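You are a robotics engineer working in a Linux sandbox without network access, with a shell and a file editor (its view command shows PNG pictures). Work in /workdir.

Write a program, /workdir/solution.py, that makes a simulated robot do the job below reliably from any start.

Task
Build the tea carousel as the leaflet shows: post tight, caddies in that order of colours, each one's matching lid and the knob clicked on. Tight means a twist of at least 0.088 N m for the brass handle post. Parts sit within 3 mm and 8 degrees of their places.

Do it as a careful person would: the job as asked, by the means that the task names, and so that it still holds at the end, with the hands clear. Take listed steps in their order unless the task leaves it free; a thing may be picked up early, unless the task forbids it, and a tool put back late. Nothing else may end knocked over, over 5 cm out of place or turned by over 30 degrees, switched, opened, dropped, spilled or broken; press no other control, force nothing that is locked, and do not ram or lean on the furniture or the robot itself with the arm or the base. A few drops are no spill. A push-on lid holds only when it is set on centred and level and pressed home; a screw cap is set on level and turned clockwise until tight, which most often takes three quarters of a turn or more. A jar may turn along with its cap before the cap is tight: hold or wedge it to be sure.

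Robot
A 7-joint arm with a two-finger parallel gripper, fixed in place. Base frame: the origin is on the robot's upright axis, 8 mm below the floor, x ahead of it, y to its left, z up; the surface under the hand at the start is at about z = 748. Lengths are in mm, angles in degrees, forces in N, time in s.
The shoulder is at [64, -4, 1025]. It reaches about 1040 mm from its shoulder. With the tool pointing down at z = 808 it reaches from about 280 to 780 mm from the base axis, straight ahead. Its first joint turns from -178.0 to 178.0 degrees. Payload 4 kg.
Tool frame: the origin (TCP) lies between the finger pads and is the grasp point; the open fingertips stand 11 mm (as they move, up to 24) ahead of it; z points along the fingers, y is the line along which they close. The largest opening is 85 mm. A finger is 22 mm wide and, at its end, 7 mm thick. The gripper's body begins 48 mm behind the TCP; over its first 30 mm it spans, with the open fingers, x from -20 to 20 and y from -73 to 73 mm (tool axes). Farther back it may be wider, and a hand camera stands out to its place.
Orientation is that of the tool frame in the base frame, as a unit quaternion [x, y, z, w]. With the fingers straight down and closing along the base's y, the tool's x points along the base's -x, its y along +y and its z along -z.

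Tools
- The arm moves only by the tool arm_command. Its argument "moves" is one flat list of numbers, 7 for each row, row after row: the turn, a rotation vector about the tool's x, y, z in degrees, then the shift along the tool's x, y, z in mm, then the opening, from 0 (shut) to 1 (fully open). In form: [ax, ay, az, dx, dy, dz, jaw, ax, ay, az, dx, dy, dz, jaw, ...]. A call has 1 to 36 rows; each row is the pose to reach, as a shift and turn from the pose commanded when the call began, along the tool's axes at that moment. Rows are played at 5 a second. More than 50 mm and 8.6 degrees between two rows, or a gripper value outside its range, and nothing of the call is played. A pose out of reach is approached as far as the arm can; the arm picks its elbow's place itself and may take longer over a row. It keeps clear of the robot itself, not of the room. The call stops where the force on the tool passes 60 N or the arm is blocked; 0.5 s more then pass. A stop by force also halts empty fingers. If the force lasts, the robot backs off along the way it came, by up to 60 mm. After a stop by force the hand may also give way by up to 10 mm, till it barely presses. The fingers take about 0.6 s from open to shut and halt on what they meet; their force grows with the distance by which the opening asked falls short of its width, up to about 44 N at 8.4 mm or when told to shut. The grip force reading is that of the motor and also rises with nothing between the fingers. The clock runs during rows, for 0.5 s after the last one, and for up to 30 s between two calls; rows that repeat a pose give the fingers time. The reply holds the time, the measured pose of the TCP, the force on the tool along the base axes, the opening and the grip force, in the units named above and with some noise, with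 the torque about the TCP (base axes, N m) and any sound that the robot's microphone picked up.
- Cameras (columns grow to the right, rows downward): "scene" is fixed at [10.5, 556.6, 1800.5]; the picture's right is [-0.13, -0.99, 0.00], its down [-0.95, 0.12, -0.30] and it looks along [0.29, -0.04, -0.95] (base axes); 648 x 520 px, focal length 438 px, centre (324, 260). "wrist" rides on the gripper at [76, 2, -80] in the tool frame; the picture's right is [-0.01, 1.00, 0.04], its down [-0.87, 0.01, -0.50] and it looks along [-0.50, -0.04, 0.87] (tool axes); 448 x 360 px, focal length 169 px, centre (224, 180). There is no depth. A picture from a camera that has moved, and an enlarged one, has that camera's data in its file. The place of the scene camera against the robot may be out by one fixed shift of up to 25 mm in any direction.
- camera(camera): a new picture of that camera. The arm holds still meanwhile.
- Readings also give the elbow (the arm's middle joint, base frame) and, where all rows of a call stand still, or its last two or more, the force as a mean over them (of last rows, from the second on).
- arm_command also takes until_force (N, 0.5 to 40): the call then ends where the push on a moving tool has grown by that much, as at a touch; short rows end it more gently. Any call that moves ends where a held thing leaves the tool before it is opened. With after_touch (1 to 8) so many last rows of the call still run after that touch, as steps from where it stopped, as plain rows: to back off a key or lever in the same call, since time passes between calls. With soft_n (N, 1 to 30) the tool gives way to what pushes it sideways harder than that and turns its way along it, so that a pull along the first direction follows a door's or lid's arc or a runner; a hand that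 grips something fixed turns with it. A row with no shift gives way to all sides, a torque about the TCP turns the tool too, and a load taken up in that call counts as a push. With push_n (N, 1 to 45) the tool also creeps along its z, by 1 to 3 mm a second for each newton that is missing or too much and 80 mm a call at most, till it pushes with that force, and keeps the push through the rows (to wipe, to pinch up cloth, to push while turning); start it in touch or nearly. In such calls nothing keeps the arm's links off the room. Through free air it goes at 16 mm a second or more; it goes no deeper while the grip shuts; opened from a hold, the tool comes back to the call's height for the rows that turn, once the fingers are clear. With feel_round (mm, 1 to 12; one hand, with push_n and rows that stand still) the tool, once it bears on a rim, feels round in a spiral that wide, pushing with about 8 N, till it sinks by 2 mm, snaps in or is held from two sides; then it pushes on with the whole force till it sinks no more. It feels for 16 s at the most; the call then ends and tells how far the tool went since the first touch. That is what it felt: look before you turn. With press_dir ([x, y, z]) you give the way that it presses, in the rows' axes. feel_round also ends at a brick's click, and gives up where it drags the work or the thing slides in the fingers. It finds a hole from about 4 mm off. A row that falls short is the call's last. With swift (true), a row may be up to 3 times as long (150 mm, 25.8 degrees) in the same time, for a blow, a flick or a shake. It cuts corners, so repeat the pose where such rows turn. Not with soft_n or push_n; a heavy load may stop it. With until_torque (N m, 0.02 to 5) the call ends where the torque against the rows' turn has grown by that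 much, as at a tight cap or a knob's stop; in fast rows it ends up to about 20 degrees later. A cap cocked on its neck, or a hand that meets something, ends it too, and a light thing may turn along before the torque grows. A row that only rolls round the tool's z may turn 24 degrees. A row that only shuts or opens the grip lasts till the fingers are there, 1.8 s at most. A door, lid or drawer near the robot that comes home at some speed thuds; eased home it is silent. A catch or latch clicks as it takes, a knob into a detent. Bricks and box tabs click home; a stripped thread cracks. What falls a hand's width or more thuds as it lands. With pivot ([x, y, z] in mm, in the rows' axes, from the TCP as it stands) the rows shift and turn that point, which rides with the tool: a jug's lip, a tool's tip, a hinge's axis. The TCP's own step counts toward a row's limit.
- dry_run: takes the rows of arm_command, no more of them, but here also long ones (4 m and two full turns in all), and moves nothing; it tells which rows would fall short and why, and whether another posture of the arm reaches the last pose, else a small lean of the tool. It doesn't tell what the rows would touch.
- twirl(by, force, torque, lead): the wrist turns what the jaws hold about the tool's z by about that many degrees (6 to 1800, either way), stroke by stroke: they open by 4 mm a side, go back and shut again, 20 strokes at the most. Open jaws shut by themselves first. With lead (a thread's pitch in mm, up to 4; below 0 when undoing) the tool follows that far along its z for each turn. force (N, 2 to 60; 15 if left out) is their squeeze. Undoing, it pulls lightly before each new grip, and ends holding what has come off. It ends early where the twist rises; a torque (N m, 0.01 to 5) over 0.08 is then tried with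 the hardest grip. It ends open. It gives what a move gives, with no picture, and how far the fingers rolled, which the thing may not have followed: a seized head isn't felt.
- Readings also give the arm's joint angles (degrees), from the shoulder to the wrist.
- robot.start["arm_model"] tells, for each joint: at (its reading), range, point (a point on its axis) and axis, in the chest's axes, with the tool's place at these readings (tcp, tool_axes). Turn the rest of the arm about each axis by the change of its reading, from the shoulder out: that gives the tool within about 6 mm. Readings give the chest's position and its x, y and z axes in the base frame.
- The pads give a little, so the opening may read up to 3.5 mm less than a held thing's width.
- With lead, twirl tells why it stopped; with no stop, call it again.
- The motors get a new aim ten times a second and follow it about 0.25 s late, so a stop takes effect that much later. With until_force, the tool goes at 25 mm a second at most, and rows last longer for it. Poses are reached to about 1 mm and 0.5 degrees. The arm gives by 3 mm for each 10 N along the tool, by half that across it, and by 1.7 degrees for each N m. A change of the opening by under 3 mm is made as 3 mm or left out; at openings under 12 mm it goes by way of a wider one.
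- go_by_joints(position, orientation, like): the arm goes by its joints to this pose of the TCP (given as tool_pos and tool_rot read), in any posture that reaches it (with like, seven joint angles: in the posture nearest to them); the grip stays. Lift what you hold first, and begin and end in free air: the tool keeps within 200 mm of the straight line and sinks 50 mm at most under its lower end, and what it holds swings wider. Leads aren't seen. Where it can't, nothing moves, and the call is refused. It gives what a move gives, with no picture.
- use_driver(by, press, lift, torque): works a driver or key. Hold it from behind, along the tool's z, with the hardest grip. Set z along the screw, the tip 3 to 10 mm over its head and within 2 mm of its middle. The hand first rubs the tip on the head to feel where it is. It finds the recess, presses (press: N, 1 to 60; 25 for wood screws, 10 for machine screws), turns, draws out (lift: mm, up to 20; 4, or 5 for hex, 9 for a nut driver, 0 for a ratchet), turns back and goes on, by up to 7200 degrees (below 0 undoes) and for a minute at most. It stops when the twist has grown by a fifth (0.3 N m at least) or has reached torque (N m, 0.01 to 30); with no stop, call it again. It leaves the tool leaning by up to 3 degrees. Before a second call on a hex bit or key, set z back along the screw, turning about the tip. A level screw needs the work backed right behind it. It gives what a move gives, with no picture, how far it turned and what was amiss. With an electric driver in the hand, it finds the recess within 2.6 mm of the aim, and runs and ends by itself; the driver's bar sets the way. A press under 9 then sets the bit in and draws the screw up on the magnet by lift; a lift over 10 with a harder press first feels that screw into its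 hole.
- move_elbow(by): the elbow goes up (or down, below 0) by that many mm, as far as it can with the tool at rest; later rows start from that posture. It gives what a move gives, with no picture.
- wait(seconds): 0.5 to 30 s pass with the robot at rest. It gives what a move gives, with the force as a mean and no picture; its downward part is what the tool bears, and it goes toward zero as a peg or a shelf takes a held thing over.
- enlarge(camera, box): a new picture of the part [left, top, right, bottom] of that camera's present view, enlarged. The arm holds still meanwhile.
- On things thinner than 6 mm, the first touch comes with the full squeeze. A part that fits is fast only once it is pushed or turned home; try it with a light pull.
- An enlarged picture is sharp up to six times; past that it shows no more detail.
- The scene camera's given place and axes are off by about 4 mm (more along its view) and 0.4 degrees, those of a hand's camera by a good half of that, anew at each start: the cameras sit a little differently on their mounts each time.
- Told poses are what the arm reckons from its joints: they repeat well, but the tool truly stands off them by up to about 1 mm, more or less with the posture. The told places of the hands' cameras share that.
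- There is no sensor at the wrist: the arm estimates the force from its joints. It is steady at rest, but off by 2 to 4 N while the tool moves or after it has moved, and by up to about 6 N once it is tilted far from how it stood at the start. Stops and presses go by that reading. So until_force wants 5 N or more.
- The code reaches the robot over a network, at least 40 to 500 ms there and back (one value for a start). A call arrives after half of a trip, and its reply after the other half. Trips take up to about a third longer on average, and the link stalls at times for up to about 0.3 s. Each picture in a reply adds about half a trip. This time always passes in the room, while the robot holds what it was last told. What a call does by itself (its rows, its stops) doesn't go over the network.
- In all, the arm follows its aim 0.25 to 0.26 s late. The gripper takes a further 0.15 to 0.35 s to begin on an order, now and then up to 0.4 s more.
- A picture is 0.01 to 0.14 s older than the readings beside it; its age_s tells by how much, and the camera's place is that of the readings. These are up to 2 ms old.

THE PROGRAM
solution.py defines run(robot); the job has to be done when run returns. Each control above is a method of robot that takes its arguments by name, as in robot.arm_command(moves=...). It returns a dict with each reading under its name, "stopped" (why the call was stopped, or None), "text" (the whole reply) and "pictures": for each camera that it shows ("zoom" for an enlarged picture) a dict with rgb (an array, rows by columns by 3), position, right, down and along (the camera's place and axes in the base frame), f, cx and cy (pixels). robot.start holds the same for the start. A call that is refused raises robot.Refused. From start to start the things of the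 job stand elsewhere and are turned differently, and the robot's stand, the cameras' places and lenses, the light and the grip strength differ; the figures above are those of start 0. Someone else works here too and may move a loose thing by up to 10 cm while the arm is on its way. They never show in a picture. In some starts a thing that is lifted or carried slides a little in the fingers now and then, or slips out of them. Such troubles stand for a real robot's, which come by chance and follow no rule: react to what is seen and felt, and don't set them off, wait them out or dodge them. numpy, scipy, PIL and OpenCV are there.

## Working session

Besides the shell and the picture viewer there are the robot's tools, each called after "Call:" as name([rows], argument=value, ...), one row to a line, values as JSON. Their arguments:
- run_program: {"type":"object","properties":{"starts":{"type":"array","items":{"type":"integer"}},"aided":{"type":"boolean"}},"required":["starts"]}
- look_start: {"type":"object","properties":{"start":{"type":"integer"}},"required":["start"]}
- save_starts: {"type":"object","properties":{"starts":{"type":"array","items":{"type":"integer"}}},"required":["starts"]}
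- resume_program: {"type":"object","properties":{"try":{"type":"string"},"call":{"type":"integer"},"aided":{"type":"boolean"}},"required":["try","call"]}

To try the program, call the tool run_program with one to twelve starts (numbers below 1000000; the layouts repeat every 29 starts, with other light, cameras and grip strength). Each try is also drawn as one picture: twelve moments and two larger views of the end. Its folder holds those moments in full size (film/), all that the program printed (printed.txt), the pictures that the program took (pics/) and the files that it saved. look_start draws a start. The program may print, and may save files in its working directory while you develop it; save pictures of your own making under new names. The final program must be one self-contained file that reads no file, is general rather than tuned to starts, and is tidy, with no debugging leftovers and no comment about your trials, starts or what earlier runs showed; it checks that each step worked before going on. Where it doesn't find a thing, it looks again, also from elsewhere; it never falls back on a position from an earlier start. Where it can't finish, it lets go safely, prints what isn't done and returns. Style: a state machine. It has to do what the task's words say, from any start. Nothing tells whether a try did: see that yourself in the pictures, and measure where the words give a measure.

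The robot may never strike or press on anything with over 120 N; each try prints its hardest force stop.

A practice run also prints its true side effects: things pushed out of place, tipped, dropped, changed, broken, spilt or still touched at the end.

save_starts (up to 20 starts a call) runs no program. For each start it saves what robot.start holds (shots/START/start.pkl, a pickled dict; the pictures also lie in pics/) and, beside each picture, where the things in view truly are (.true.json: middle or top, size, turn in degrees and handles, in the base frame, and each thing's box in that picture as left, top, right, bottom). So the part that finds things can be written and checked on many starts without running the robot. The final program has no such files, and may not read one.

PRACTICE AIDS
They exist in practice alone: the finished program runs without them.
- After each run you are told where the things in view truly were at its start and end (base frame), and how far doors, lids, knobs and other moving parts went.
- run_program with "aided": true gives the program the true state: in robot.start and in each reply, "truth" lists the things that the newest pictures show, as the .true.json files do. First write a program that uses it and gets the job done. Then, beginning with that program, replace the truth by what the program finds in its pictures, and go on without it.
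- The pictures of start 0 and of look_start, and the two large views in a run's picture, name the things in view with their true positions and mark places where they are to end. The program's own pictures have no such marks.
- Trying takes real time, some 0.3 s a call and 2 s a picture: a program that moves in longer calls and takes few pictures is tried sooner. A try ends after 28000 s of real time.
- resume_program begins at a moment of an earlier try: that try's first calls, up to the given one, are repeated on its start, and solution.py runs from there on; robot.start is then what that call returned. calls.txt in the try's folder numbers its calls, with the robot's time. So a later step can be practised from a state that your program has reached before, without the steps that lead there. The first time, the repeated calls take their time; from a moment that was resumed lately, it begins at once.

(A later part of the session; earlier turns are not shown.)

```bash
cd /workdir && wc -l src/*.py && cat src/k_job.py
```

```text
   135 src/a_base.py
   134 src/b_arm.py
   248 src/c_shapes.py
   174 src/d_view.py
   145 src/d_zfind.py
    59 src/e_eye.py
   117 src/f_leaflet.py
   192 src/g_bench.py
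   225 src/h_plan.py
   185 src/i_hand.py
   308 src/j_look.py
   426 src/k_job.py
  2348 total

# ---------------------------------------------------------------- the state machine

class State(Enum):
    MEASURE = auto()    # find the foot, the kit's size and the cameras' errors
    READ = auto()       # read the order of colours off the leaflet
    SURVEY = auto()     # find the parts
    SEARCH = auto()     # find the parts that have moved or are still missing
    CHOOSE = auto()     # decide what is to be done next
    TURN = auto()       # turn the turntable till the next ring is handy
    PICK = auto()       # get hold of the part in work
    PULL = auto()       # slide a foot that stands too far off toward the robot
    LIFT = auto()       # lift the part and see how it sits in the fingers
    FREE = auto()       # make room round a part that cannot be gripped
    PUT_ASIDE = auto()  # put the held part on the board, to make room or to grip it anew
    MOUNT = auto()      # set the held part in its place
    CHECK = auto()      # see that the part sits in its place
    SCREW = auto()      # turn the post till it is tight
    PRESS = auto()      # press a lid or the knob till it clicks
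    RECOVER = auto()    # after a setback: free the hand and look again
    REVIEW = auto()     # look the finished carousel over
    SETTLE = auto()     # press down what has been left cocked
    RETIRE = auto()     # let go and take the hand away
    REPORT = auto()
    END = auto()


MOST_TRIES = 10
MOUNTING_LEAN = 32.0
DETOUR = 2.0  # what it costs to put a part down and grip it anew
EASY_REACH = 680.0  # from the shoulder's axis, for an upright tool over the post


def is_near(part, other):
    return length(part.middle - other.middle) < 3 and angle_between(part.axis, other.axis) < 5


class Job:
    """Each state has a method of its name, which gives the next state or raises a Setback."""

    def __init__(self, robot):
        self.robot = robot
        self.arm = Arm(robot)
        self.eye = HandCamera(self.arm)
        self.bench = Bench()
        self.planner = Planner(self.arm, self.eye, self.bench)
        self.hand = Hand(self.arm, self.planner, self.bench)
        self.lookout = Lookout(self.hand, self.eye)
        self.carousel = None
        self.site = None      # where the foot is to stand
        self.name = "foot"    # the part in work
        self.goals = []       # where it may be put aside; none if it is to be mounted
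        self.done = []
        self.tries = Counter()
        self.failed_grips = defaultdict(list)
        self.searches = Counter()  # how often each part that is missing has been searched for

    def run(self):
        state = State.MEASURE
        while state is not State.END:
            try:
                state = getattr(self, state.name.lower())()
            except Exception as setback:  # whatever went wrong, the hand has to let go safely
                print(f"Setback in {state.name} ({self.name}): {setback}")
                self.tries[self.name] += 1
                if state is State.RETIRE:
                    state = State.REPORT
                else:
                    state = State.RECOVER if self.tries[self.name] < MOST_TRIES else State.RETIRE

    def count(self, what, most):
        self.tries[self.name, what] += 1
        if self.tries[self.name, what] > most:
            raise Setback(f"no headway with {what}")

    def measure(self):
        self.lookout.measure_kit(thorough=self.tries["foot"] > 1)
        return State.READ

    def read(self):
        self.name = "leaflet"
        self.carousel = Carousel(self.bench, self.lookout.read_leaflet())
        print("Colours, clockwise from above:", ", ".join(self.carousel.colours))
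        return State.SURVEY

    def survey(self):
        self.lookout.find_missing(thorough=False)
        return State.SEARCH

    def search(self):
        self.lookout.find_moved()
        self.lookout.find_missing(thorough=bool(self.searches))
        return State.CHOOSE

    def choose(self):
        carousel = self.carousel
        self.name, self.goals = next((name for name in carousel.steps if name not in self.done), None), []
        if self.name is None:
            return State.REVIEW
        missing = [name for name in ("foot", *carousel.steps) if name not in self.bench.parts]
        self.searches = Counter({name: self.searches[name] for name in missing})
        if any(self.searches[name] < (2 if name in ("foot", self.name) else 1) for name in missing):
            self.searches.update(missing)
            return State.SEARCH
        if "foot" in missing or self.name in missing:
            return State.RETIRE
        if self.name in carousel.mounted:
            return State.CHECK
        self.site = carousel.anchor.pose.p
        if "turntable" not in carousel.mounted:
            self.make_room()
        elif kind_of(self.name) in ("caddy", "lid"):
            if not carousel.riders():
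                carousel.spin(60 * round(wrap(self.ring_heading() - 110) / -60))
            if self.turn_needed():
                return State.TURN
        return State.PICK

    def make_room(self):
        """Turns first to parts that the turntable would cover or that may roll off, then to a foot too far away."""
        foot = self.bench.parts["foot"]
        away = flat(foot.pose.p - self.arm.shoulder)
        if length(away) > EASY_REACH + 8 and self.name == "bearing":
            self.site = foot.pose.p - unit(away) * (length(away) - EASY_REACH + 5)
            self.name, self.goals = "foot", [foot.at(Pose(self.site, foot.pose.R))]
        rim = SHAPES["turntable"].radius * foot.size
        for part in self.bench.others("turntable", "bearing", *self.carousel.mounted):
            covered = np.linalg.norm((part.hull() - self.site)[:, :2], axis=1).min() < rim + 6
            by_edge = part.lowest < self.bench.level - 0.7 * BOARD_THICKNESS and (part.middle - self.site) @ away < 0
            if covered or (by_edge and 60 < part.tilt < 120):
                self.name, self.goals = part.name, self.waiting_places(part)

    def waiting_places(self, part, axes=()):
        """The part on free spots of the board, as it rests or with these axes, in which x is the way from the robot."""
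        places, axes = [], axes or ([UP] if part.tilt < 40 else lying_axes(part))
        for spot, axis in product(self.bench.free_spots(part, self.arm.shoulder, self.site), axes):
            axis = turn(UP * self.arm.bearing(spot)) @ axis
            places.append(part.at(Pose(spot, np.column_stack([*across(axis), axis]))).resting(axis, spot))
        return places

    def ring_heading(self):
        """Which way the ring in work lies from the post; 0 is straight away from the robot."""
        centre = self.carousel.anchor.pose.p
        return wrap(azimuth(self.carousel.seat(self.name).pose.p - centre) - self.arm.bearing(centre))

    def turn_needed(self):
        """The least turn of the turntable that brings the ring in work within easy reach."""
        centre, seat = self.carousel.anchor.pose.p, self.carousel.seat(self.name)
        out = unit(flat(seat.pose.p - centre))
        tools = [Pose(flat(seat.pose.p) + UP * (centre[2] + 75), attitude(azimuth(out), np.cross(UP, out) * lean))
                 for lean in (0, 10)]

        def trouble(angle):
            poses = [tool.turned(UP * angle, centre) for tool in tools]
            return max(self.planner.effort(pose) + self.bench.crowding(pose, 55, self.bench.parts) for pose in poses)

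        troubles = {angle: trouble(angle) for angle in range(-190, 191, 10)}
        if troubles[0] < min(troubles.values()) + 0.5:
            return 0
        return min(range(-180, 181, 10), key=lambda a: max(troubles[a - 10], troubles[a + 10]) + abs(a) / 150)

    def turn(self):
        self.count("turning", 6)
        needed = self.turn_needed()
        for angle in (np.clip(needed, -most, most) for most in (90, 60, 30)):
            arc = self.planner.stroke(self.carousel.anchor, angle)
            if arc:
                self.hand.sweep(arc)
                self.carousel.spin(angle)
                self.lookout.follow(self.carousel)
                return State.CHOOSE
        raise Setback("the turntable cannot be turned")

    def plan_grip(self, part):
        """A grip that gets the part to its goal or, where that is much easier, into a better posture on a free spot."""
        failed = self.failed_grips[part.name]
        if self.goals:
            return self.planner.transfer(part, self.goals, failed=failed)[1]
        aim = [self.carousel.seat(part.name)], MOUNTING_LEAN
        best, grip = self.planner.transfer(part, *aim, failed)
        detours = [] if part.kind == "turntable" else [[UP]] if part.tilt < 40 else [[UP], lying_axes(part)]
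        for count, axes in enumerate(detours, 1):
            goals = self.waiting_places(part, axes)
            if goals and best > DETOUR * count + 2:
                cost, other = self.planner.transfer(part, goals, failed=failed)
                if other:
                    goal = self.planner.landing(part, other, goals)[1][0]
                    self.bench.add(goal)
                    cost = max(cost, min(self.planner.transfer(goal, *aim)[0], 15)) + DETOUR * count
                    self.bench.add(part)
                if cost < best:
                    best, grip, self.goals = cost, other, goals
            aim = goals, MOST_LEAN
        return grip

    def pick(self):
        self.count("picking", 3 * MOST_TRIES)
        part, failed = self.bench.parts[self.name], self.failed_grips[self.name]
        grip = self.plan_grip(part)
        if grip is None or len(failed) >= 3 * (1 + self.tries[self.name, "making room"]):
            return State.FREE
        rise = max(part.hull()[:, 2].max() + 20, self.bench.level + 70) - grip.tips()[:, 2].min()
        self.hand.travel(self.arm.within_reach(grip.tool.shifted(grip.way_out * rise)), grip.opening)
        shift, lean = (1.2, 0.4) if part.tilt < 4 else ((1.2, 1.2, 0.2), 2)
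        seen = self.lookout.glance(part, shift, lean, 1)
        self.bench.add(seen)
        if not is_near(seen, part):
            return State.CHOOSE
        grip.tool = grip.tool.turned(swing(part.axis, seen.axis), part.middle).shifted(seen.middle - part.middle)
        failed.append(grip)
        self.hand.take(seen, grip)
        failed.clear()
        return State.PULL if part.kind == "foot" else State.LIFT

    def pull(self):
        self.arm.move(self.arm.pose.shifted(flat(self.site - self.hand.held.pose.p)).raised(1), shift=4)
        self.hand.let_go()
        self.look_again()
        return State.CHOOSE

    def lift(self):
        self.hand.lift()
        taken = self.hand.held
        self.lookout.find_held()
        if taken.middle[2] - self.hand.held.middle[2] > 6:
            raise Setback(f"the {self.name} slid in the fingers")
        return State.PUT_ASIDE if self.goals else State.MOUNT

    def free(self):
        """Turns to the part's nearest loose neighbour or, with none to be moved, drags the part into more room."""
        self.count("making room", MOST_TRIES)
        part = self.bench.parts[self.name]
        gaps = {other: other.distance(part.hull()).min() for other in self.bench.loose() if other is not part}
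        for other in sorted(gaps, key=gaps.get):
            if gaps[other] < 50 and self.planner.transfer(other, self.waiting_places(other))[1]:
                self.name, self.goals = other.name, self.waiting_places(other)
                return State.PICK
        stroke = self.planner.drag(part, self.site)
        if stroke is None:
            raise Setback(f"there is no way to get at the {part.name}")
        self.hand.sweep(stroke)
        self.bench.add(part.at(part.pose.shifted((stroke[-1].p - stroke[0].p) / 2)))
        self.look_again()
        return State.CHOOSE

    def put_aside(self):
        self.put_down(self.goals)
        self.look_again()
        return State.CHOOSE

    def put_down(self, goals):
        """Sets the held part on the bench, at the best of these goals."""
        hand = self.hand
        _, way = self.planner.landing(hand.held, hand.grip, goals)
        if way is None:
            raise Setback(f"there is no place for the {hand.load.name} as it sits in the fingers")
        goal, tool = way
        hand.travel(tool.raised(35))
        if hand.feel_down(tool.raised(-BOARD_THICKNESS - 4)) > BOARD_THICKNESS + 10:
            self.lookout.find_held()
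            if hand.held.lowest > self.bench.level + 6:
                self.bench.blocked.append(goal.middle)
                raise Setback(f"something is in the way of the {goal.name}")
        hand.let_go()

    def look_again(self):
        """Renews what is known of the loose part in work."""
        if self.name in self.bench.parts and self.name not in self.carousel.mounted[1:]:
            self.lookout.register(self.bench.parts.pop(self.name))

    def mount(self):
        hand, joint, seat = self.hand, JOINTS[kind_of(self.name)], self.carousel.seat(self.name)
        self.count("mounting", 2 * MOST_TRIES)
        _, way = self.planner.landing(hand.held, hand.grip, [seat], MOUNTING_LEAN + 8)
        if way is None:
            raise Setback(f"the {self.name} has shifted in the fingers")
        hand.travel(way[1].raised(joint.entry * seat.size + 18))
        carried = hand.held
        view = self.lookout.find_held(also=[seat])
        if not is_near(hand.held, carried):
            return State.MOUNT
        if self.name != "turntable":
            base = self.lookout.refit(self.carousel.base(self.name), view, (1.2, 1.2, 0.6), 0.3, 1.5)
            seat = self.carousel.seat(self.name, base)
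        self.arm.clicked = False
        hand.slide_on(seat, joint)
        hand.let_go()
        self.carousel.mounted.append(self.name)
        return State.CHECK

    def is_seated(self, name):
        """Whether a picture from where the hand is shows the part in its place."""
        seat = self.carousel.seat(name)
        try:
            part = self.lookout.glance(seat, 1.2, 1.5, 1)
        except Setback:
            return False
        proud = JOINTS[seat.kind].proud * (name not in self.done)
        off = part.pose.p - seat.pose.p - UP * proud
        return length(flat(off)) < 3 and abs(off[2]) < 3 + proud and part.tilt < 5

    def verify(self, name):
        """Whether the part sits in its place, as seen from here or else from one of two other sides."""
        sights = []
        while not self.is_seated(name):
            if len(sights) == 2:
                return False
            self.hand.travel(self.planner.viewpoint(self.carousel.seat(name), sights) or self.arm.pose, FULL_OPENING)
            sights.append(self.eye.place(self.arm.pose).R[:, 2])
        return True

    def redo(self, name, why):
        """Counts a mounted part as loose again."""
        self.name = name
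        self.carousel.mounted.remove(name)
        self.done = [other for other in self.done if other != name]
        raise Setback(f"the {name} {why}")

    def check(self):
        self.lookout.follow(self.carousel)
        if not self.verify(self.name):
            self.redo(self.name, "does not sit in its place")
        if self.name == "post":
            return State.SCREW
        return State.PRESS if JOINTS[kind_of(self.name)].proud else self.tick_off()

    def tick_off(self):
        self.done.append(self.name)
        return State.CHOOSE

    def screw(self):
        """Turns the post till the foot and the turntable go along with it, and then tightens it."""
        for _ in range(9):
            self.hand.screw_stroke(self.bench.parts["post"])
            if self.turntable_went_along():
                break
        twist = self.hand.tighten(self.bench.parts["post"])
        self.hand.draw_off(self.bench.parts["post"].top[2])
        if twist < 1.5 * TIGHT:
            raise Setback(f"the post took a twist of only {twist:.2f} N m")
        print(f"The post took a twist of {twist:.2f} N m.")
        self.lookout.follow(self.carousel)
        return self.tick_off()

    def turntable_went_along(self):
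        before = self.carousel.anchor
        view, around = self.eye.picture(before.hull(), 5), self.bench.around(before)
        after = max((try_fit(before.at(before.pose.turned(UP * angle, before.pose.p)), view, around, 1.0, 0.2, 5)
                     for angle in (0, -15, -30, -45)), key=evidence)
        turned = wrap(azimuth(after.pose.R[:, 0]) - azimuth(before.pose.R[:, 0]))
        self.carousel.spin(turned)
        return abs(wrap(6 * turned)) / 6 > 5

    def press(self):
        for _ in range(2):
            if not self.arm.clicked:
                self.hand.press_home(self.bench.parts[self.name], HARDEST_PRESS)
                self.lookout.follow(self.carousel)
        if not self.arm.clicked:
            self.redo(self.name, "did not click on")
        return self.tick_off()

    def free_hand(self):
        """Puts down what the hand holds, as it lies in the fingers, and brings the hand up."""
        hand = self.hand
        self.arm.stay(4)
        if hand.has_hold and length(flat(hand.held.middle - hand.origin.middle)) < 12:
            hand.feel_down(self.arm.pose.raised(hand.origin.lowest - hand.held.lowest - 4))
            hand.let_go()
        elif hand.has_hold:
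            self.arm.move(self.arm.within_reach(self.arm.pose.raised(20)), shift=10)
            self.put_down(self.waiting_places(hand.held, [UP, *lying_axes(hand.held), -UP]))
        else:
            if hand.load:
                self.bench.add(hand.held.resting(hand.held.axis, flat(hand.held.middle) + UP * self.bench.level))
            hand.load = None
            hand.draw_off(max(self.arm.pose.p[2], self.bench.level + 70))

    def recover(self):
        self.free_hand()
        if self.carousel is None:
            return State.READ if self.bench.parts else State.MEASURE
        self.look_again()
        if "foot" in self.bench.parts:
            self.lookout.follow(self.carousel)
        for rider in self.carousel.riders():
            if f"{rider.colour} lid" not in self.carousel.mounted and not self.verify(rider.name):
                self.redo(rider.name, "has left its ring")
        return State.SEARCH

    def review(self):
        self.name = "carousel"
        self.lookout.follow(self.carousel)
        for name in self.done:
            if kind_of(name) in ("knob", "lid") and not self.verify(name):
                self.name = name
                return State.SETTLE
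        return State.RETIRE

    def settle(self):
        self.count("settling", 3)
        self.hand.press_home(self.bench.parts[self.name], SETTLING_PRESS)
        self.lookout.follow(self.carousel)
        if not self.verify(self.name):
            self.done.remove(self.name)
        return State.REVIEW

    def retire(self):
        arm, hand = self.arm, self.hand
        try:
            self.free_hand()
        except (Setback, self.robot.Refused):
            arm.move(arm.pose.at_height(self.bench.level), shift=4, until_force=TOUCH)
            hand.draw_off(arm.pose.p[2] + 40)
        arm.move(arm.within_reach(arm.pose.at_height(max(arm.pose.p[2], self.bench.level + 300))))
        return State.REPORT

    def report(self):
        steps = self.carousel.steps if self.carousel else ["the whole carousel"]
        undone = [name for name in steps if name not in self.done]
        print("Not done: " + ", ".join(undone) if undone else "The carousel is built.")
        return State.END


def run(robot):
    Job(robot).run()
```

```bash
cd /workdir && cat src/j_look.py
```

```text
# ---------------------------------------------------------------- looking round

SURE, CREDIBLE = 0.5, 0.3  # qualities of a close fit
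TILTS = {"foot": [0], "turntable": [0], "bearing": [0, 16], "post": [95, 84, 105, 0], "knob": [0, 18, 90, 180],
         "caddy": [0, 18, 90, 55, 180], "lid": [0, 17, 180, 90]}
NEAREST = 285.0  # from the shoulder's axis; nearer than that is the robot's own stand
SIZES = np.arange(0.82, 1.21, 0.02)


def evidence(part):
    """The length of the edges that a picture bears out, less what chance would give."""
    return (part.quality - 0.25) * part.outline_seen


def try_fit(part, view, others, shift, lean, spin=0.0, more_views=()):
    """Like fit, but a part that is out of sight comes back with no quality."""
    try:
        return fit(part, [view, *more_views], shift, lean, spin, others)
    except Setback:
        return replace(part, quality=0.0, outline_seen=1e4)


def marble_white(foot, view):
    return np.percentile(sample(view.rgb, view.project(foot.skin(view))), 65, axis=0)


class Lookout:
    """Finds things roughly in the scene camera's picture and closely with the wrist camera."""

    # For measuring the kit: heading, lean sideways, distance, and how far off the picture's middle the foot is seen.
    ROUND = ((90, 0, 360, 0.45), (90, 30, 240, 0.15), (0, 15, 420, 0), (0, 0, 190, 0), (-90, 0, 360, -0.45),
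             (-90, 30, 240, -0.15))

    def __init__(self, hand, eye):
        self.hand, self.eye, self.arm, self.bench, self.planner = hand, eye, hand.arm, hand.bench, hand.planner
        self.scene = View.of(self.arm.robot.start["pictures"]["scene"])
        self.scene_error, self.scene_white = np.zeros(3), None
        self.middle = self.scene.ground(self.scene.centre, self.bench.level)
        self.size = 1.0

    def overview(self):
        """Swings the arm aside, takes a fine picture with the scene camera, and swings back."""
        arm, robot, ahead = self.arm, self.arm.robot, self.arm.bearing(self.middle)

        def folded(bearing):
            return Pose(flat(arm.shoulder) + compass(bearing) * 285 + UP * (self.bench.level + 345),
                        attitude(bearing + 90))

        aside = min(ahead - 90, ahead + 90, key=abs)
        way = np.linspace(ahead + wrap(arm.bearing(arm.pose.p) - ahead), aside, 4)
        arm.move(arm.within_reach(arm.pose.at_height(max(arm.pose.p[2], self.bench.level + 240))),
                 *map(folded, way[1:]))
        whole = robot.camera(camera="scene")["pictures"]["scene"]
        rows, columns = np.array(whole["rgb"].shape[:2]) / 3
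        boxes = [[float(v) for v in (i * columns, j * rows, (i + 1) * columns, (j + 1) * rows)]
                 for j in range(3) for i in range(3)]
        tiles = [robot.enlarge(camera="scene", box=box)["pictures"]["zoom"] for box in boxes]
        arm.move(folded((aside + ahead) / 2))
        self.scene = View.of(stitch(whole, tiles, 3), self.scene_white)
        self.scene.pose = self.scene.pose.shifted(self.scene_error)

    def look_at(self, part, margin, shunned=()):
        tool = self.planner.viewpoint(part, shunned)
        if tool is None:
            return None
        self.hand.travel(tool, FULL_OPENING)
        return self.eye.picture(part.hull(), margin)

    def searches(self, thorough):
        """The scene camera's picture to search in; if thorough, then the wrist camera's, of carousel and bench."""
        leaflet, ahead = self.bench.leaflet, compass(self.arm.bearing(self.middle))
        screens = [replace(leaflet, pose=leaflet.pose.shifted(leaflet.pose.R[:, 1] * 75))] if leaflet else []

        def on_bench(view, place, reach):
            search = Search(view, place, reach, screens)
            search.open &= np.linalg.norm((search.places - self.arm.shoulder)[..., :2], axis=2) > NEAREST
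            return search

        middle = flat(self.middle) + UP * (self.bench.level - BOARD_THICKNESS / 2)
        yield on_bench(self.scene, middle, 560)
        if not thorough:
            return
        foot, sights = self.bench.parts.get("foot"), []
        for view in (self.look_at(foot, 50, sights) for _ in range(2) if foot):
            if view:
                sights.append(view.pose.R[:, 2])
                for height in (42, 95) if "turntable" in self.bench.mounted else (18,):
                    yield Search(view, foot.on_axis(height), 105)
        for along, out in product((0, 180, 360, -180, -360), (-100, 70)):
            place = middle + np.cross(ahead, UP) * along + ahead * out
            view = self.look_at(Part("plate", Pose(place, np.eye(3)), 1.5), 25)
            if view:
                yield on_bench(view, place, 140)

    def feet(self, search, level):
        """Likely poses of the foot while its size is unknown, best first."""
        models = [Part("foot", Pose(UP * (level - search.places[0, 0, 2]), np.eye(3)), size) for size in SIZES]
        fits = [try_fit(guess, search.view, (), (2, 2, 4), 0.5)
                for guess in search.guesses(models, paints_of("foot"))[:3]]
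        return sorted((foot for foot in fits if foot.quality > 0.25), key=lambda foot: -foot.quality)

    def measure_kit(self, thorough):
        """Finds the foot, and from views round it the kit's size and the errors of both cameras."""
        self.overview()
        rough = next((foot for search in self.searches(thorough) for foot in self.feet(search, self.bench.level)), None)
        if rough is None:
            raise Setback("the foot is not in sight")
        foot, shots = rough, []
        for heading, lean, distance, off in self.ROUND:
            heading += self.arm.bearing(foot.pose.p)
            R = attitude(heading, np.cross(compass(heading), UP) * lean)
            sight = self.eye.told.p + distance * unit([-0.27, off, 1])
            self.arm.move(self.arm.within_reach(Pose(foot.on_axis(30) - R @ sight, R)), opening=FULL_OPENING)
            doubt = 25 if shots else 60
            view = self.eye.picture(foot.hull(), doubt)
            view.white = marble_white(foot, view)
            found = self.feet(Search(view, flat(foot.pose.p) + UP * self.bench.level, doubt), self.bench.level)
            if not found:
                raise Setback("the foot is not where it was seen")
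            foot = found[0]
            shots.append((self.arm.pose, view, foot))
        foot, _ = self.eye.calibrate(shots)
        for tool, view, _ in shots:
            view.pose = self.eye.place(tool)
        foot, disagreement = self.eye.calibrate([(tool, view, fit(foot, [view], 0.7, 0.2)) for tool, view, _ in shots])
        seen = max((try_fit(foot.at(foot.pose.shifted([x, y, 0])), self.scene, (), (8, 8, 20), 0.3)
                    for x, y in product((-15, 0, 15), repeat=2)), key=evidence)
        seen = try_fit(seen, self.scene, (), (3, 3, 12), 0.3)
        if disagreement > 0.6 or (seen.quality < 0.25 and not thorough):
            raise Setback("the views of the foot disagree")
        self.eye.white = np.median([marble_white(foot, view) for _, view, _ in shots], 0)
        if seen.quality >= 0.25:
            self.scene_error, self.scene_white = foot.pose.p - seen.pose.p, marble_white(seen, self.scene)
            self.scene.pose, self.scene.white = self.scene.pose.shifted(self.scene_error), self.scene_white
        self.middle, self.size, self.bench.level = foot.pose.p, foot.size, float(foot.pose.p[2])
        self.bench.add(foot)
        self.bench.note_board(foot)

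    def leaflet_views(self):
        yield self.scene
        out = compass(self.arm.bearing(self.middle))
        for sideways, height in ((0, 230), (-90, 210), (90, 210)):
            tool = Pose(self.middle + np.cross(UP, out) * sideways + UP * height,
                        attitude(azimuth(out), np.cross(out, UP) * 35))
            self.hand.travel(tool, FULL_OPENING)
            yield self.eye.picture(self.bench.leaflet.hull() if self.bench.leaflet else self.middle + out * 250,
                                   20 if self.bench.leaflet else 300)

    def read_leaflet(self):
        for view in self.leaflet_views():
            self.bench.leaflet = self.bench.leaflet or Leaflet.find(view, self.middle - UP * BOARD_THICKNESS,
                                                                    self.arm.bearing(self.middle))
            colours = self.bench.leaflet and self.bench.leaflet.read(view)
            if colours:
                return colours
        raise Setback("the leaflet cannot be read")

    def match(self, guess, view, shift, lean):
        """The part near this guess that the view bears out best, either way up, with its colour."""
        around = self.bench.around(guess)
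        starts = [guess] if guess.kind in ("foot", "turntable", "bearing") else [guess, guess.flipped()]
        lean = min(lean, 1.5) if guess.radius > 50 else lean
        fits = [try_fit(try_fit(start, view, around, shift, lean, 4), view, around, 1, lean / 4, 1) for start in starts]
        part = max(fits, key=lambda found: evidence(found) - 25 * (found.tilt > 140))
        part, paint = painted(part, view, around)
        part.quality *= min(1.0, 0.5 + 2.5 * paint) * (part.colour in paints_of(part.kind))
        return part

    def identify(self, guess, view):
        """The part of the guess's kind that the view shows at about that place, however it lies."""
        part = self.match(guess, view, (2.5, 2.5, 4), 7)
        if part.quality < SURE:
            level = max(guess.lowest, self.bench.level - BOARD_THICKNESS / 2)
            search, paints = Search(view, flat(guess.middle) + UP * level, 36), paints_of(guess.kind)
            guesses = [other for tilt in TILTS[guess.kind]
                       for other in search.guesses(postures(guess, [tilt]), paints, self.bench.around(guess))[:1]]
            part = max([part, *(self.match(other, view, (2, 2, 4), 8) for other in guesses)], key=evidence)
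        return part

    def inspect(self, guess):
        """The part that close pictures show at the place of this guess, or None; a tilted one takes two pictures."""
        views = []
        while len(views) < 3:
            view = self.look_at(guess, 32, [earlier.pose.R[:, 2] for earlier in views])
            part = view and self.identify(guess, view)
            if part is None or part.quality < CREDIBLE:
                return None
            if evidence(part) > 2 * part.extent:
                if part.quality > SURE and part.tilt < 4:
                    return part
                if views and length(part.middle - guess.middle) < 7:
                    agreed = try_fit(part, view, self.bench.around(part), 2, 2, 0.5, views[-1:])
                    if agreed.quality > CREDIBLE:
                        return agreed
            views.append(view)
            guess = replace(part, colour=guess.colour)
        return part if part.quality > SURE and evidence(part) > 3 * part.extent else None

    def register(self, guess):
        """Inspects a guess and notes the part found there."""
        if not any(overlap(guess, other) for other in self.bench.loose()):
            part = self.inspect(replace(guess, colour=""))
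            if part:
                self.bench.admit(part)

    def find_moved(self):
        """Looks again at the loose parts that the scene camera no longer shows in their places."""
        self.overview()
        moved = []
        for part in self.bench.loose():
            seen = try_fit(part, self.scene, self.bench.around(part), 2, 1, 1)
            if seen.quality < 0.25 or painted(seen, self.scene, self.bench.around(part))[1] < 0.1:
                moved.append(self.bench.parts.pop(part.name))
        for part in moved:
            self.register(part)

    def find_missing(self, thorough):
        """Looks for the parts whose places are unknown: first as they mostly rest, then in other ways."""
        kinds, missing = ("turntable", "caddy", "lid", "bearing", "knob", "post", "foot"), self.bench.missing
        for search in self.searches(thorough):
            for rank, kind in product(range(5), kinds):
                if missing(kind) and rank < len(TILTS[kind]):
                    models = postures(Part(kind, Pose(np.zeros(3), np.eye(3)), self.size), [TILTS[kind][rank]])
                    known = self.bench.others() if search.level < self.bench.level else self.bench.loose()
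                    guesses = search.guesses(models, missing(kind), known)
                    for guess in guesses[:len(missing(kind)) + 1 + thorough]:
                        if missing(kind) and guess.quality > (0.15 if kind == "post" else 0.33):
                            self.register(guess)
            if not any(map(missing, kinds)):
                break
        self.bench.clutter = Clutter(self.scene, self.middle - UP * BOARD_THICKNESS,
                                     [self.bench.leaflet, *self.bench.others()])

    def refit(self, part, view, shift, lean, spin=0.0):
        """A part whose pose is about known, fitted to this view; the guess is widened once if that goes badly."""
        held = [self.hand.held] if self.hand.load and self.hand.load.name != part.name else []
        around = self.bench.around(part) + held
        found = try_fit(part, view, around, shift, lean, spin)
        if found.quality < SURE:
            wide = try_fit(part, view, around, 3 * np.array(shift), 3 * lean, 3 * spin)
            wide = try_fit(wide, view, around, shift, lean, spin)
            found = wide if wide.quality > found.quality + 0.04 else found
        if found.quality < CREDIBLE:
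            raise Setback(f"the {part.name} is not where it was expected")
        return found

    def glance(self, part, shift, lean, spin=0.0):
        """Fits a part to a picture taken from where the hand is."""
        return self.refit(part, self.eye.picture(part.hull(), 12), shift, lean, spin)

    def find_held(self, also=()):
        """Sees how the held part sits in the fingers; gives the view, which shows these other parts too."""
        hand, tool = self.hand, self.arm.pose
        hand.check_hold()
        held = hand.held
        view = self.eye.picture(np.vstack([held.hull(), held.hull() - UP * 20, *(part.hull() for part in also)]), 20)
        around = self.bench.around(held)
        if try_fit(held, view, around, 1.5, 2, 1).quality < SURE:
            pads = tool.outward([0, 0, fingertip(hand.load_width) - 6])
            starts = [held.at(held.pose.shifted(-hand.grip.way_out * slide).turned(tool.R[:, 1] * swung, pads))
                      for slide, swung in product(range(0, 36, 7), (0, -15, 15, -35, 35))]
            held = max((try_fit(start, view, around, 2.5, 6, 2) for start in starts), key=evidence)
        hand.held = self.refit(held, view, 1.5, 2, 1)
        return view

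    def follow(self, carousel):
        """Brings the carousel's place and turn up to date, also where it has been pushed a good way."""
        anchor = carousel.anchor
        if self.fit_carousel(carousel):
            return
        search = Search(self.eye.picture(anchor.hull(), 110), anchor.pose.p, 120)
        rim = Part("foot" if anchor.kind == "foot" else "plate", Pose(np.zeros(3), np.eye(3)), anchor.size)
        place = search.places.reshape(-1, 3)[search.merit(rim, search.open).argmax()]
        carousel.follow(anchor.at(Pose(place, anchor.pose.R)))
        if not self.fit_carousel(carousel):
            carousel.follow(anchor)
            raise Setback("the carousel is not where it was")

    def fit_carousel(self, carousel):
        """Fits the carousel to a close picture; tells whether that worked."""
        anchor = carousel.anchor
        view = self.look_at(anchor, 15)
        if view is None:
            return False
        trials = []
        for angle in (0, -20, 20) if anchor.kind == "turntable" else (0,):
            carousel.follow(anchor)
            carousel.spin(angle)
            for spread in (3.0, 0.7):
                carousel.follow(try_fit(carousel.anchor, view, self.bench.around(anchor), spread, 0.2, 2.5 * spread))
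            trials.append(carousel.anchor)
            if carousel.anchor.quality > SURE:
                break
        best = max(trials, key=lambda trial: trial.quality)
        carousel.follow(best if best.quality > CREDIBLE else anchor)
        if best.quality > CREDIBLE and carousel.riders():
            self.tell_rings_apart(carousel, view)
        return best.quality > CREDIBLE

    def tell_rings_apart(self, carousel, view):
        """The rings are alike, so only the colours on them tell by which sixth the turntable is turned."""
        merits = []
        for _ in range(6):
            merits.append(sum(likeness(view.colours(rider.skin(view, self.bench.around(rider))),
                                       [paints_of(rider.kind)[rider.colour]]).sum() for rider in carousel.riders()))
            carousel.spin(60)
        carousel.spin(60 * np.argmax(merits) * (max(merits) > 2 * merits[0] + 40))
```

```bash
cd /workdir && tmp/say 026_start69 | head -70 | cut -c1-170; grep -n "yellow" runs/026_start69/log.txt | cut -c1-200 | head -20
```

```text
MEASURE foot n 1 t 0.0 real 0
READ foot n 25 t 65.7 real 217
SURVEY leaflet n 25 t 65.7 real 219
id 27 g1.09 t0 -> turntable [265.7,725.2,738.0] t0.4 q0.59 e1283 d 3.5 |[-1.3,-1.7,-2.1] t0
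id 29 g0.92 t0 -> green caddy [479.1,425.3,739.0] t0.1 q0.69 e320 d 4.1 |[-1.9,0.3,-1.6] t0
id 31 g0.92 t0 -> white caddy [592.7,350.1,738.5] t0.0 q0.63 e274 d 4.7 |[-2.3,0.1,-2.0] t0
id 33 g0.81 t0 -> blue caddy [701.0,268.4,729.0] t0.2 q0.72 e340 d 8.3 |[-2.0,0.5,-2.6] t0
id 35 g0.73 t0 -> black caddy [262.1,432.2,739.1] t0.1 q0.69 e317 d 2.5 |[-0.9,0.3,-1.5] t0
id 37 g0.71 t0 -> yellow caddy [575.6,442.4,738.2] t0.3 q0.68 e312 d 2.9 |[-1.5,0.5,-2.4] t0
id 39 g0.69 t0 -> black caddy [317.2,370.8,787.1] t162.1 q0.32 e16 d 8.9 | nothing
id 41 g0.32 t162 -> black caddy [328.3,389.8,755.6] t55.3 q0.35 e61 d 12.0 | nothing
id 43 g0.35 t55 -> black caddy [286.8,375.4,785.9] t146.1 q0.39 e31 d 12.7 | nothing
id 45 g0.59 t0 -> green caddy [535.9,291.7,785.2] t173.7 q0.29 e18 d 13.0 |[-4.1,0.7,8.9] t0
id 47 g0.89 t0 -> black lid [312.4,379.8,739.4] t0.8 q0.63 e142 d 3.5 | nothing
id 49 g0.83 t0 -> white lid [227.8,504.6,740.0] t0.7 q0.68 e159 d 3.5 |[0.8,-0.3,-0.6] t0
id 51 g0.80 t0 -> blue lid [356.0,274.2,736.1] t13.9 q0.66 e150 d 4.0 |[0.6,0.1,-0.7] t15
id 53 g0.66 t14 -> blue lid [354.7,273.3,735.8] t14.6 q0.66 e152 d 1.7 |[-0.7,-0.9,-1.1] t15
id 55 g0.80 t0 -> green lid [541.8,288.3,738.5] t0.5 q0.59 e125 d 2.8 |[-1.1,-1.7,-2.1] t0
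id 57 g0.73 t0 -> red lid [596.0,235.8,738.7] t0.6 q0.60 e130 d 2.6 |[-0.9,-1.1,-1.9] t0
id 59 g0.37 t0 -> white lid [705.0,501.6,753.4] t75.7 q0.53 e110 d 16.6 | nothing
id 61 g0.53 t76 -> white lid [712.3,487.3,753.3] t74.6 q0.54 e115 d 28.6 | nothing
id 63 g0.54 t75 -> white lid [713.4,480.2,750.4] t103.5 q0.57 e124 d 9.7 | nothing
id 66 g1.00 t0 -> bearing [66.9,691.9,739.3] t0.5 q0.69 e157 d 2.6 |[0.9,-0.1,-0.9] t0
id 68 g0.74 t0 -> knob [121.9,561.6,730.2] t0.4 q0.60 e99 d 6.7 |[0.9,0.7,-1.1] t0
id 70 g0.19 t95 -> post [214.6,636.7,752.0] t95.3 q0.63 e160 d 2.1 |[1.7,0.4,-2.4] t95
id 72 g0.63 t95 -> post [214.5,634.4,751.6] t93.9 q0.60 e111 d 2.3 |[1.4,-1.8,-2.0] t95
id 74 g0.84 t18 -> red caddy [492.2,626.8,734.9] t16.2 q0.66 e301 d 9.3 |[1.3,-1.3,-1.7] t16
id 76 g0.66 t16 -> red caddy [489.4,627.0,734.2] t16.0 q0.68 e311 d 2.9 |[-1.5,-1.1,-2.5] t16
SEARCH leaflet n 76 t 216.6 real 472
CHOOSE leaflet n 89 t 234.8 real 490
SEARCH bearing n 89 t 234.8 real 490
CHOOSE bearing n 125 t 294.9 real 541
PICK bearing n 125 t 294.9 real 541
plan 3.6 (((0.0),2),0,62)
refit 127 bearing [67.0,690.1,738.6] t0.3 q0.67 e147 d [0.1,-1.7,-0.6] |[1.0,-1.9,-1.6] t0
LIFT bearing n 130 t 310.6 real 552
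refit 132 bearing [68.2,689.8,762.7] t0.1 q0.62 e105 d [1.3,-0.3,-0.2] |[1.2,-2.2,-1.6] t0
MOUNT bearing n 132 t 312.6 real 555
refit 134 bearing [400.8,512.9,841.3] t0.1 q0.62 e103 d [-0.2,0.1,-0.2] |[-2.2,-1.1,-1.9] t0
refit 134 foot [399.7,512.7,741.0] t0.1 q0.53 e146 d [-1.0,0.3,-0.2] |[-1.3,-1.2,0.8] t0
CHECK bearing n 142 t 334.9 real 579
follow 144 foot [399.7,513.0,740.8] t0.0 q0.58 e418 d [-1.1,0.5,-0.4] spin -0.0 |[-1.3,-1.0,0.6] t0
refit 145 bearing [400.2,513.5,757.7] t0.3 q0.50 e77 d [0.5,0.5,-0.2] |[-1.8,-0.5,-1.5] t0
CHOOSE bearing n 145 t 338.3 real 583
PICK turntable n 145 t 338.3 real 583
plan 2.8 (((-15.0),0),15,41)
refit 147 turntable [267.2,725.3,737.7] t0.2 q0.59 e971 d [1.5,0.1,-0.4] |[0.3,-1.6,-2.5] t0
LIFT turntable n 149 t 352.8 real 594
refit 151 turntable [268.0,725.9,762.8] t0.3 q0.60 e776 d [0.3,0.2,0.1] |[1.1,-2.1,-2.3] t0
MOUNT turntable n 151 t 354.7 real 599
refit 153 turntable [400.0,512.9,840.4] t0.2 q0.59 e753 d [0.0,-0.0,0.0] |[0.9,-0.2,-1.7] t1
CHECK turntable n 160 t 374.3 real 624
follow 162 turntable [399.3,512.3,766.1] t0.0 q0.60 e1316 d [-0.4,-0.5,1.2] spin -0.0 |[0.3,-0.7,-1.0] t0
refit 163 turntable [399.2,512.3,766.3] t0.4 q0.61 e1366 d [-0.1,-0.0,0.1] |[0.3,-0.6,-0.9] t0
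CHOOSE turntable n 163 t 377.7 real 627
PICK post n 163 t 377.7 real 627
plan inf None
plan 4.3 (((-52.5),13),42,32)
plan 0.9 (((0.0),0),0,32)
plan 1.1 (((90.0),10),4,32)
plan 5.0 (((-52.5),6),42,32)
refit 165 post [215.7,638.8,753.7] t96.2 q0.57 e136 d [1.3,4.3,1.7] |[2.8,2.7,-1.4] t95
CHOOSE post n 165 t 388.3 real 641
PICK post n 165 t 388.3 real 641
plan inf None
plan 4.4 (((-52.5),13),44,32)
plan 0.9 (((0.0),0),0,32)
plan 1.1 (((97.5),11),1,32)
plan 5.0 (((-52.5),6),42,32)
refit 167 post [215.9,638.5,753.9] t96.2 q0.58 e141 d [0.2,-0.3,0.2] |[2.9,2.5,-1.2] t95
46:# id 37 g0.71 t0 -> yellow caddy [575.6, 442.4, 738.2] t0.3 q0.68 e312 d 2.9 | yellow tea caddy [-1.5, 0.5, -2.4] t0
458:# STATE PICK yellow caddy n 338 t 733.6 real 1072
462:# refit 340 yellow caddy [578.7, 440.1, 738.7] t0.3 q0.68 e309 d [3.1, -2.3, 0.5] | yellow tea caddy [1.8, -1.8, -1.9] t0
463:# STATE CHOOSE yellow caddy n 340 t 741.9 real 1078
464:# STATE PICK yellow caddy n 340 t 741.9 real 1078
468:# refit 342 yellow caddy [577.7, 439.7, 738.7] t0.3 q0.67 e296 d [-1.0, -0.4, 0.0] | yellow tea caddy [0.8, -2.2, -1.9] t0
472:# STATE LIFT yellow caddy n 345 t 754.9 real 1091
475:# refit 347 yellow caddy [577.9, 439.4, 763.4] t0.1 q0.64 e241 d [0.6, -0.8, -0.3] | yellow tea caddy [-0.0, -2.6, -1.2] t0
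476:# STATE MOUNT yellow caddy n 347 t 756.8 real 1094
479:# refit 349 yellow caddy [363.2, 559.1, 805.2] t0.3 q0.64 e240 d [-0.1, 0.2, 0.3] | yellow tea caddy [2.2, -1.1, -1.3] t0
488:# STATE CHECK yellow caddy n 356 t 776.4 real 1113
493:# refit 359 yellow caddy [363.4, 559.8, 773.8] t0.5 q0.65 e267 d [0.1, 0.3, 0.3] | yellow tea caddy [1.6, -1.0, -0.8] t0
494:# STATE CHOOSE yellow caddy n 359 t 780.9 real 1117
765:# STATE SEARCH yellow lid n 524 t 1214.6 real 1706
803:# STATE CHOOSE yellow lid n 561 t 1279.3 real 1750
804:# STATE RETIRE yellow lid n 561 t 1279.3 real 1750
809:# STATE REPORT yellow lid n 565 t 1286.2 real 1753
```

```bash
cd /workdir && cat src/d_zfind.py && cat tmp/dump.py && ls runs/026_start69/pics | sed -n 1,30p | tr '\n' ' '
```

```text
# ---------------------------------------------------------------- finding parts in a picture

def tint(colours):
    """Lightness and two hues, scaled so that 1 is a usual difference between pictures of one paint."""
    return np.log(np.asarray(colours) + 0.06) @ np.array([[1.1, 6.0, 3.0], [1.4, -6.0, 3.0], [0.6, 0.0, -6.0]])


def mismatch(colours, paints):
    """How far colours are from the nearest of these paints, be it lit or shaded."""
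    tints, miss = tint(colours), np.inf
    for paint, light in product(np.reshape(list(paints), (-1, 3)), LIGHTS):
        model = tint(paint * light)
        richer = unit(model * [0, 1, 1]) * (length(model[1:]) > 3)
        miss = np.minimum(miss, np.sum((tints - model) ** 2, -1) - 0.85 * np.maximum((tints - model) @ richer, 0) ** 2)
    return np.sqrt(miss)


def likeness(colours, paints):
    """How well (0 to 1) colours pass for one of these paints."""
    return np.exp(-mismatch(colours, paints) ** 2 / 4.0)


def grid(middle, reach, step):
    """Level places round middle, as rows (y) by columns (x)."""
    x, y = np.meshgrid(*[np.arange(-reach, reach + step / 2, step)] * 2)
    return middle + np.dstack([x, y, np.zeros_like(x)])


def silhouettes(view, things, places):
    """Which places of a grid lie within the outlines of these things, as the view shows them."""
    mask = np.zeros(places.shape[:2], np.uint8)
    corner, step = places[0, 0], places[0, 1, 0] - places[0, 0, 0]
    for thing in things:
        cells = (view.ground(view.project(thing.hull()), corner[2]) - corner)[:, :2] / step
        if np.abs(cells).max() < 5000:
            cv2.fillConvexPoly(mask, cv2.convexHull(np.round(cells).astype(np.int32)), 1)
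    return mask > 0


def postures(part, tilts):
    """The part at the origin in each way that it may rest at these tilts."""
    if part.kind == "turntable":
        return [part.at(Pose(np.zeros(3), turn(UP * yaw))) for yaw in np.arange(0.0, 60.0, 5.0)]
    counts = [max(1, round((60 if part.kind == "post" else 30) * np.sin(np.radians(tilt)))) for tilt in tilts]
    return [part.resting(turn(hinge * tilt) @ UP, np.zeros(3))
            for tilt, count in zip(tilts, counts) for hinge in compass(np.arange(count) * 360.0 / count)]


def overlap(a, b):
    """Whether two loose parts could not both be where they are said to be."""
    for one, other in ((a, b), (b, a)):
        x, y, z = one.pose.inward(other.middle + 0.6 * (other.hull() - other.middle)).T
        if np.any((np.hypot(x, y) < one.radius) & (z > -4) & (z < one.height + 4)):
            return True
    return False


def painted(part, view, others=()):
    """The part with the colour that it shows best, and how well (0 to 1); no colour where too little of it shows."""
    colours, paints = view.colours(part.skin(view, others)), paints_of(part.kind)
    if len(colours) < 14:
        return replace(part, colour=""), 0.5 if part.kind == "caddy" else 0.0
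    shade = np.median(colours, 0)
    colour = min(paints, key=lambda name: mismatch(shade, [paints[name]]))
    return replace(part, colour=colour, shade=tuple(shade)), float(likeness(colours, [paints[colour]]).mean())


def paints_of(kind):
    if kind == "caddy":
        return {colour: (PAINTS[colour], SIDE_PAINTS[colour]) for colour in PAINTS}
    return PAINTS if kind == "lid" else {"": MATERIALS[kind]}


class Search:
    """Tries a part at many places of the bench and tells where the picture's edges and colours agree with it."""

    STEP = 2.0

    def __init__(self, view, middle, reach, screens=()):
        self.view, self.level, self.range = view, middle[2], length(view.pose.p - middle)
        dx, dy = (cv2.Sobel(view.tones, cv2.CV_32F, *order) / 8 for order in ((1, 0), (0, 1)))
        strokes = np.dstack([np.sum(dx * dx - dy * dy, 2), np.sum(2 * dx * dy, 2)])
        rise = np.sqrt(np.linalg.norm(strokes, axis=2)) + 1e-6
        sharp = np.maximum(rise - cv2.GaussianBlur(rise, (0, 0), 2.0) - 0.3 * view.grain, 0)
        strokes *= (sharp / (sharp + view.grain) / rise ** 2)[..., None]
        blur = max(1.0, 1.2 / view.pixel_size(middle))
        self.strokes = cv2.GaussianBlur(strokes, (0, 0), blur) * (blur + 0.3)
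        self.places = grid(middle, reach, self.STEP)
        self.open = view.covers(self.places) & (np.linalg.norm(self.places - middle, axis=2) < reach)
        self.open &= ~silhouettes(view, screens, self.places + UP * 15)

    def merit(self, model, wanted):
        """How well the picture's edges follow the model's at each wanted place."""
        merit = np.zeros(wanted.shape)
        side = int(np.clip(3 * self.range / min(model.height, 60), 25, 150) / self.STEP)
        for row, column in product(range(0, len(wanted), side), repeat=2):
            patch = np.s_[row:row + side, column:column + side]
            places = self.places[patch][wanted[patch]]
            if len(places):
                there = model.at(model.pose.shifted(places.mean(0)))
                points, tangents = there.outline(self.view, spacing=max(4.0, model.extent / 6))
                nx, ny = self.view.normals(points, tangents).T
                found = sample(self.strokes, self.view.project(points + (places - places.mean(0))[:, None]))
                along = found[..., 0] @ (nx * nx - ny * ny) + found[..., 1] @ (2 * nx * ny)
                merit[patch][wanted[patch]] = along / (len(points) + 15)
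        return merit

    def coloured(self, model, like):
        """For each place, the share of the model's footprint that has the wanted colour."""
        half = int(model.extent / self.STEP) + 1
        footprint = np.zeros((2 * half + 1, 2 * half + 1), np.float32)
        cells = (0.85 * model.hull()[:, :2] / self.STEP + half + 0.5).astype(np.int32)
        cv2.fillConvexPoly(footprint, cv2.convexHull(cells), 1)
        return cv2.filter2D(like, -1, footprint / footprint.sum())

    def guesses(self, models, paints, known=()):
        """Rough poses in which these models (one part at one tilt) may be seen in one of these named paints."""
        first = models[0]
        tops = self.places + UP * 1.5 * first.middle[2]
        wanted = self.open & ~silhouettes(self.view, known, tops)
        if first.kind == "caddy" and first.tilt < 30:
            shares = [np.full(wanted.shape, 0.6)] * len(models)
        else:
            like = likeness(self.view.colours(tops), paints.values()) * wanted
            shares = [self.coloured(model, like) for model in models]
        if first.kind == "turntable":
            rim = self.merit(replace(first, kind="plate"), wanted & (shares[0] > 0.3))
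            wanted = rim > 0.7 * rim.max()
        merits = np.array([self.merit(model, wanted & (share > 0.22)) * np.minimum(share + 0.4, 1.0)
                           for model, share in zip(models, shares)], np.float32)
        best = merits.max(0)
        peaks = np.argwhere((best > 0.08) & (best == ndimage.maximum_filter(best, int(first.extent / self.STEP))))
        found = []
        for row, column in sorted(peaks, key=lambda peak: -best[tuple(peak)])[:60]:
            model = models[merits[:, row, column].argmax()]
            part = model.at(model.pose.shifted(self.places[row, column]))
            if not any(overlap(part, other) for other in known):
                part, match = painted(part, self.view, known)
                shown = self.view.shows(part.hull()[::5], known).mean()
                unwanted = part.colour not in ("", *paints)
                part.quality = float(best[row, column] * (match / (1 + unwanted) + 0.3) * (shown + 0.2))
                found.append(part)
        return sorted(found, key=lambda part: -part.quality)

exec(open('/workdir/tmp/lib.py').read())
np.set_printoptions(linewidth=200,suppress=True)
def P_(t): return t and Part(t[0],Pose(t[1],t[2]),t[3],t[4],t[5])
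class Run:
    def __init__(s,name):
        s.d=d=f'/workdir/runs/{name}'; s.meta=json.load(open(d+'/meta.json')); s.dump=pickle.load(open(d+'/dump.pkl','rb'))
        fs=[f for f in sorted(glob.glob(d+'/pics/*.png'),key=lambda f:int(os.path.basename(f).split('_')[0])) if not os.path.basename(f).startswith('000')]
        s.files=dict(zip(map(int,s.meta),fs[-len(s.meta):]))
        p=s.pic(1); e=s.eye=HandCamera.__new__(HandCamera); e.plain=View.of(p); tool=p['tool']; e.told=Pose(tool.inward(e.plain.pose.p),tool.R.T@e.plain.pose.R)
        e.error=s.dump[0]['error'] if s.dump else np.zeros(6); e.white=s.dump[0]['white'] if s.dump else None
    def pic(s,n):
        m=s.meta[str(n)]; p=load_pic(s.files[n]); p.update(tool=Pose(np.array(m['pos']),Rotation.from_quat(m['rot']).as_matrix()),w=m['w'],truth={t['name']:t for t in m['truth'] or []}); return p
    def view(s,n):
        p=s.pic(n); v=View.of(p,s.eye.white); v.pose=s.eye.place(p['tool']); v.blinds=(HandShadow(p['tool'],p['w'],1.5),); v.tool=p['tool']; v.truth=p['truth']; v.n=n; return v
    def lookout(s,r):
        L=Lookout.__new__(Lookout); L.bench=Bench(); L.bench.level=r['level']; L.eye=s.eye
        for t in r['bench']: L.bench.add(P_(t))
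        return L
    def show(s,ns,cols,k=1,kind=None,lines=True):
        ims=[]
        for n in ns:
            v=s.view(n); ps=[P_(r['res'] or r['guess']) for r in s.dump if r['n']==n and kind in(None,r['guess'][0])]
            im=draw(v,ps if lines else [],ps,k,spacing=2); cv2.putText(im,str(n),(4,16),0,.6,(0,255,0),2); ims.append(im)
        montage(ims,cols,'a.png')
if __name__=='__main__' and sys.argv[0].endswith('dump.py'):
    Run(sys.argv[1]).show([int(a) for a in sys.argv[3:]],abs(int(sys.argv[2])),lines=int(sys.argv[2])>0)
000_scene.json 000_scene.png 000_wrist.json 000_wrist.png 001_wrist.json 001_wrist.png 004_scene.json 004_scene.png 005_zoom.json 005_zoom.png 006_zoom.json 006_zoom.png 007_zoom.json 007_zoom.png 008_zoom.json 008_zoom.png 009_zoom.json 009_zoom.png 010_zoom.json 010_zoom.png 011_zoom.json 011_zoom.png 012_zoom.json 012_zoom.png 013_zoom.json 013_zoom.png 018_zoom.json 018_zoom.png 020_zoom.json 020_zoom.png 
```

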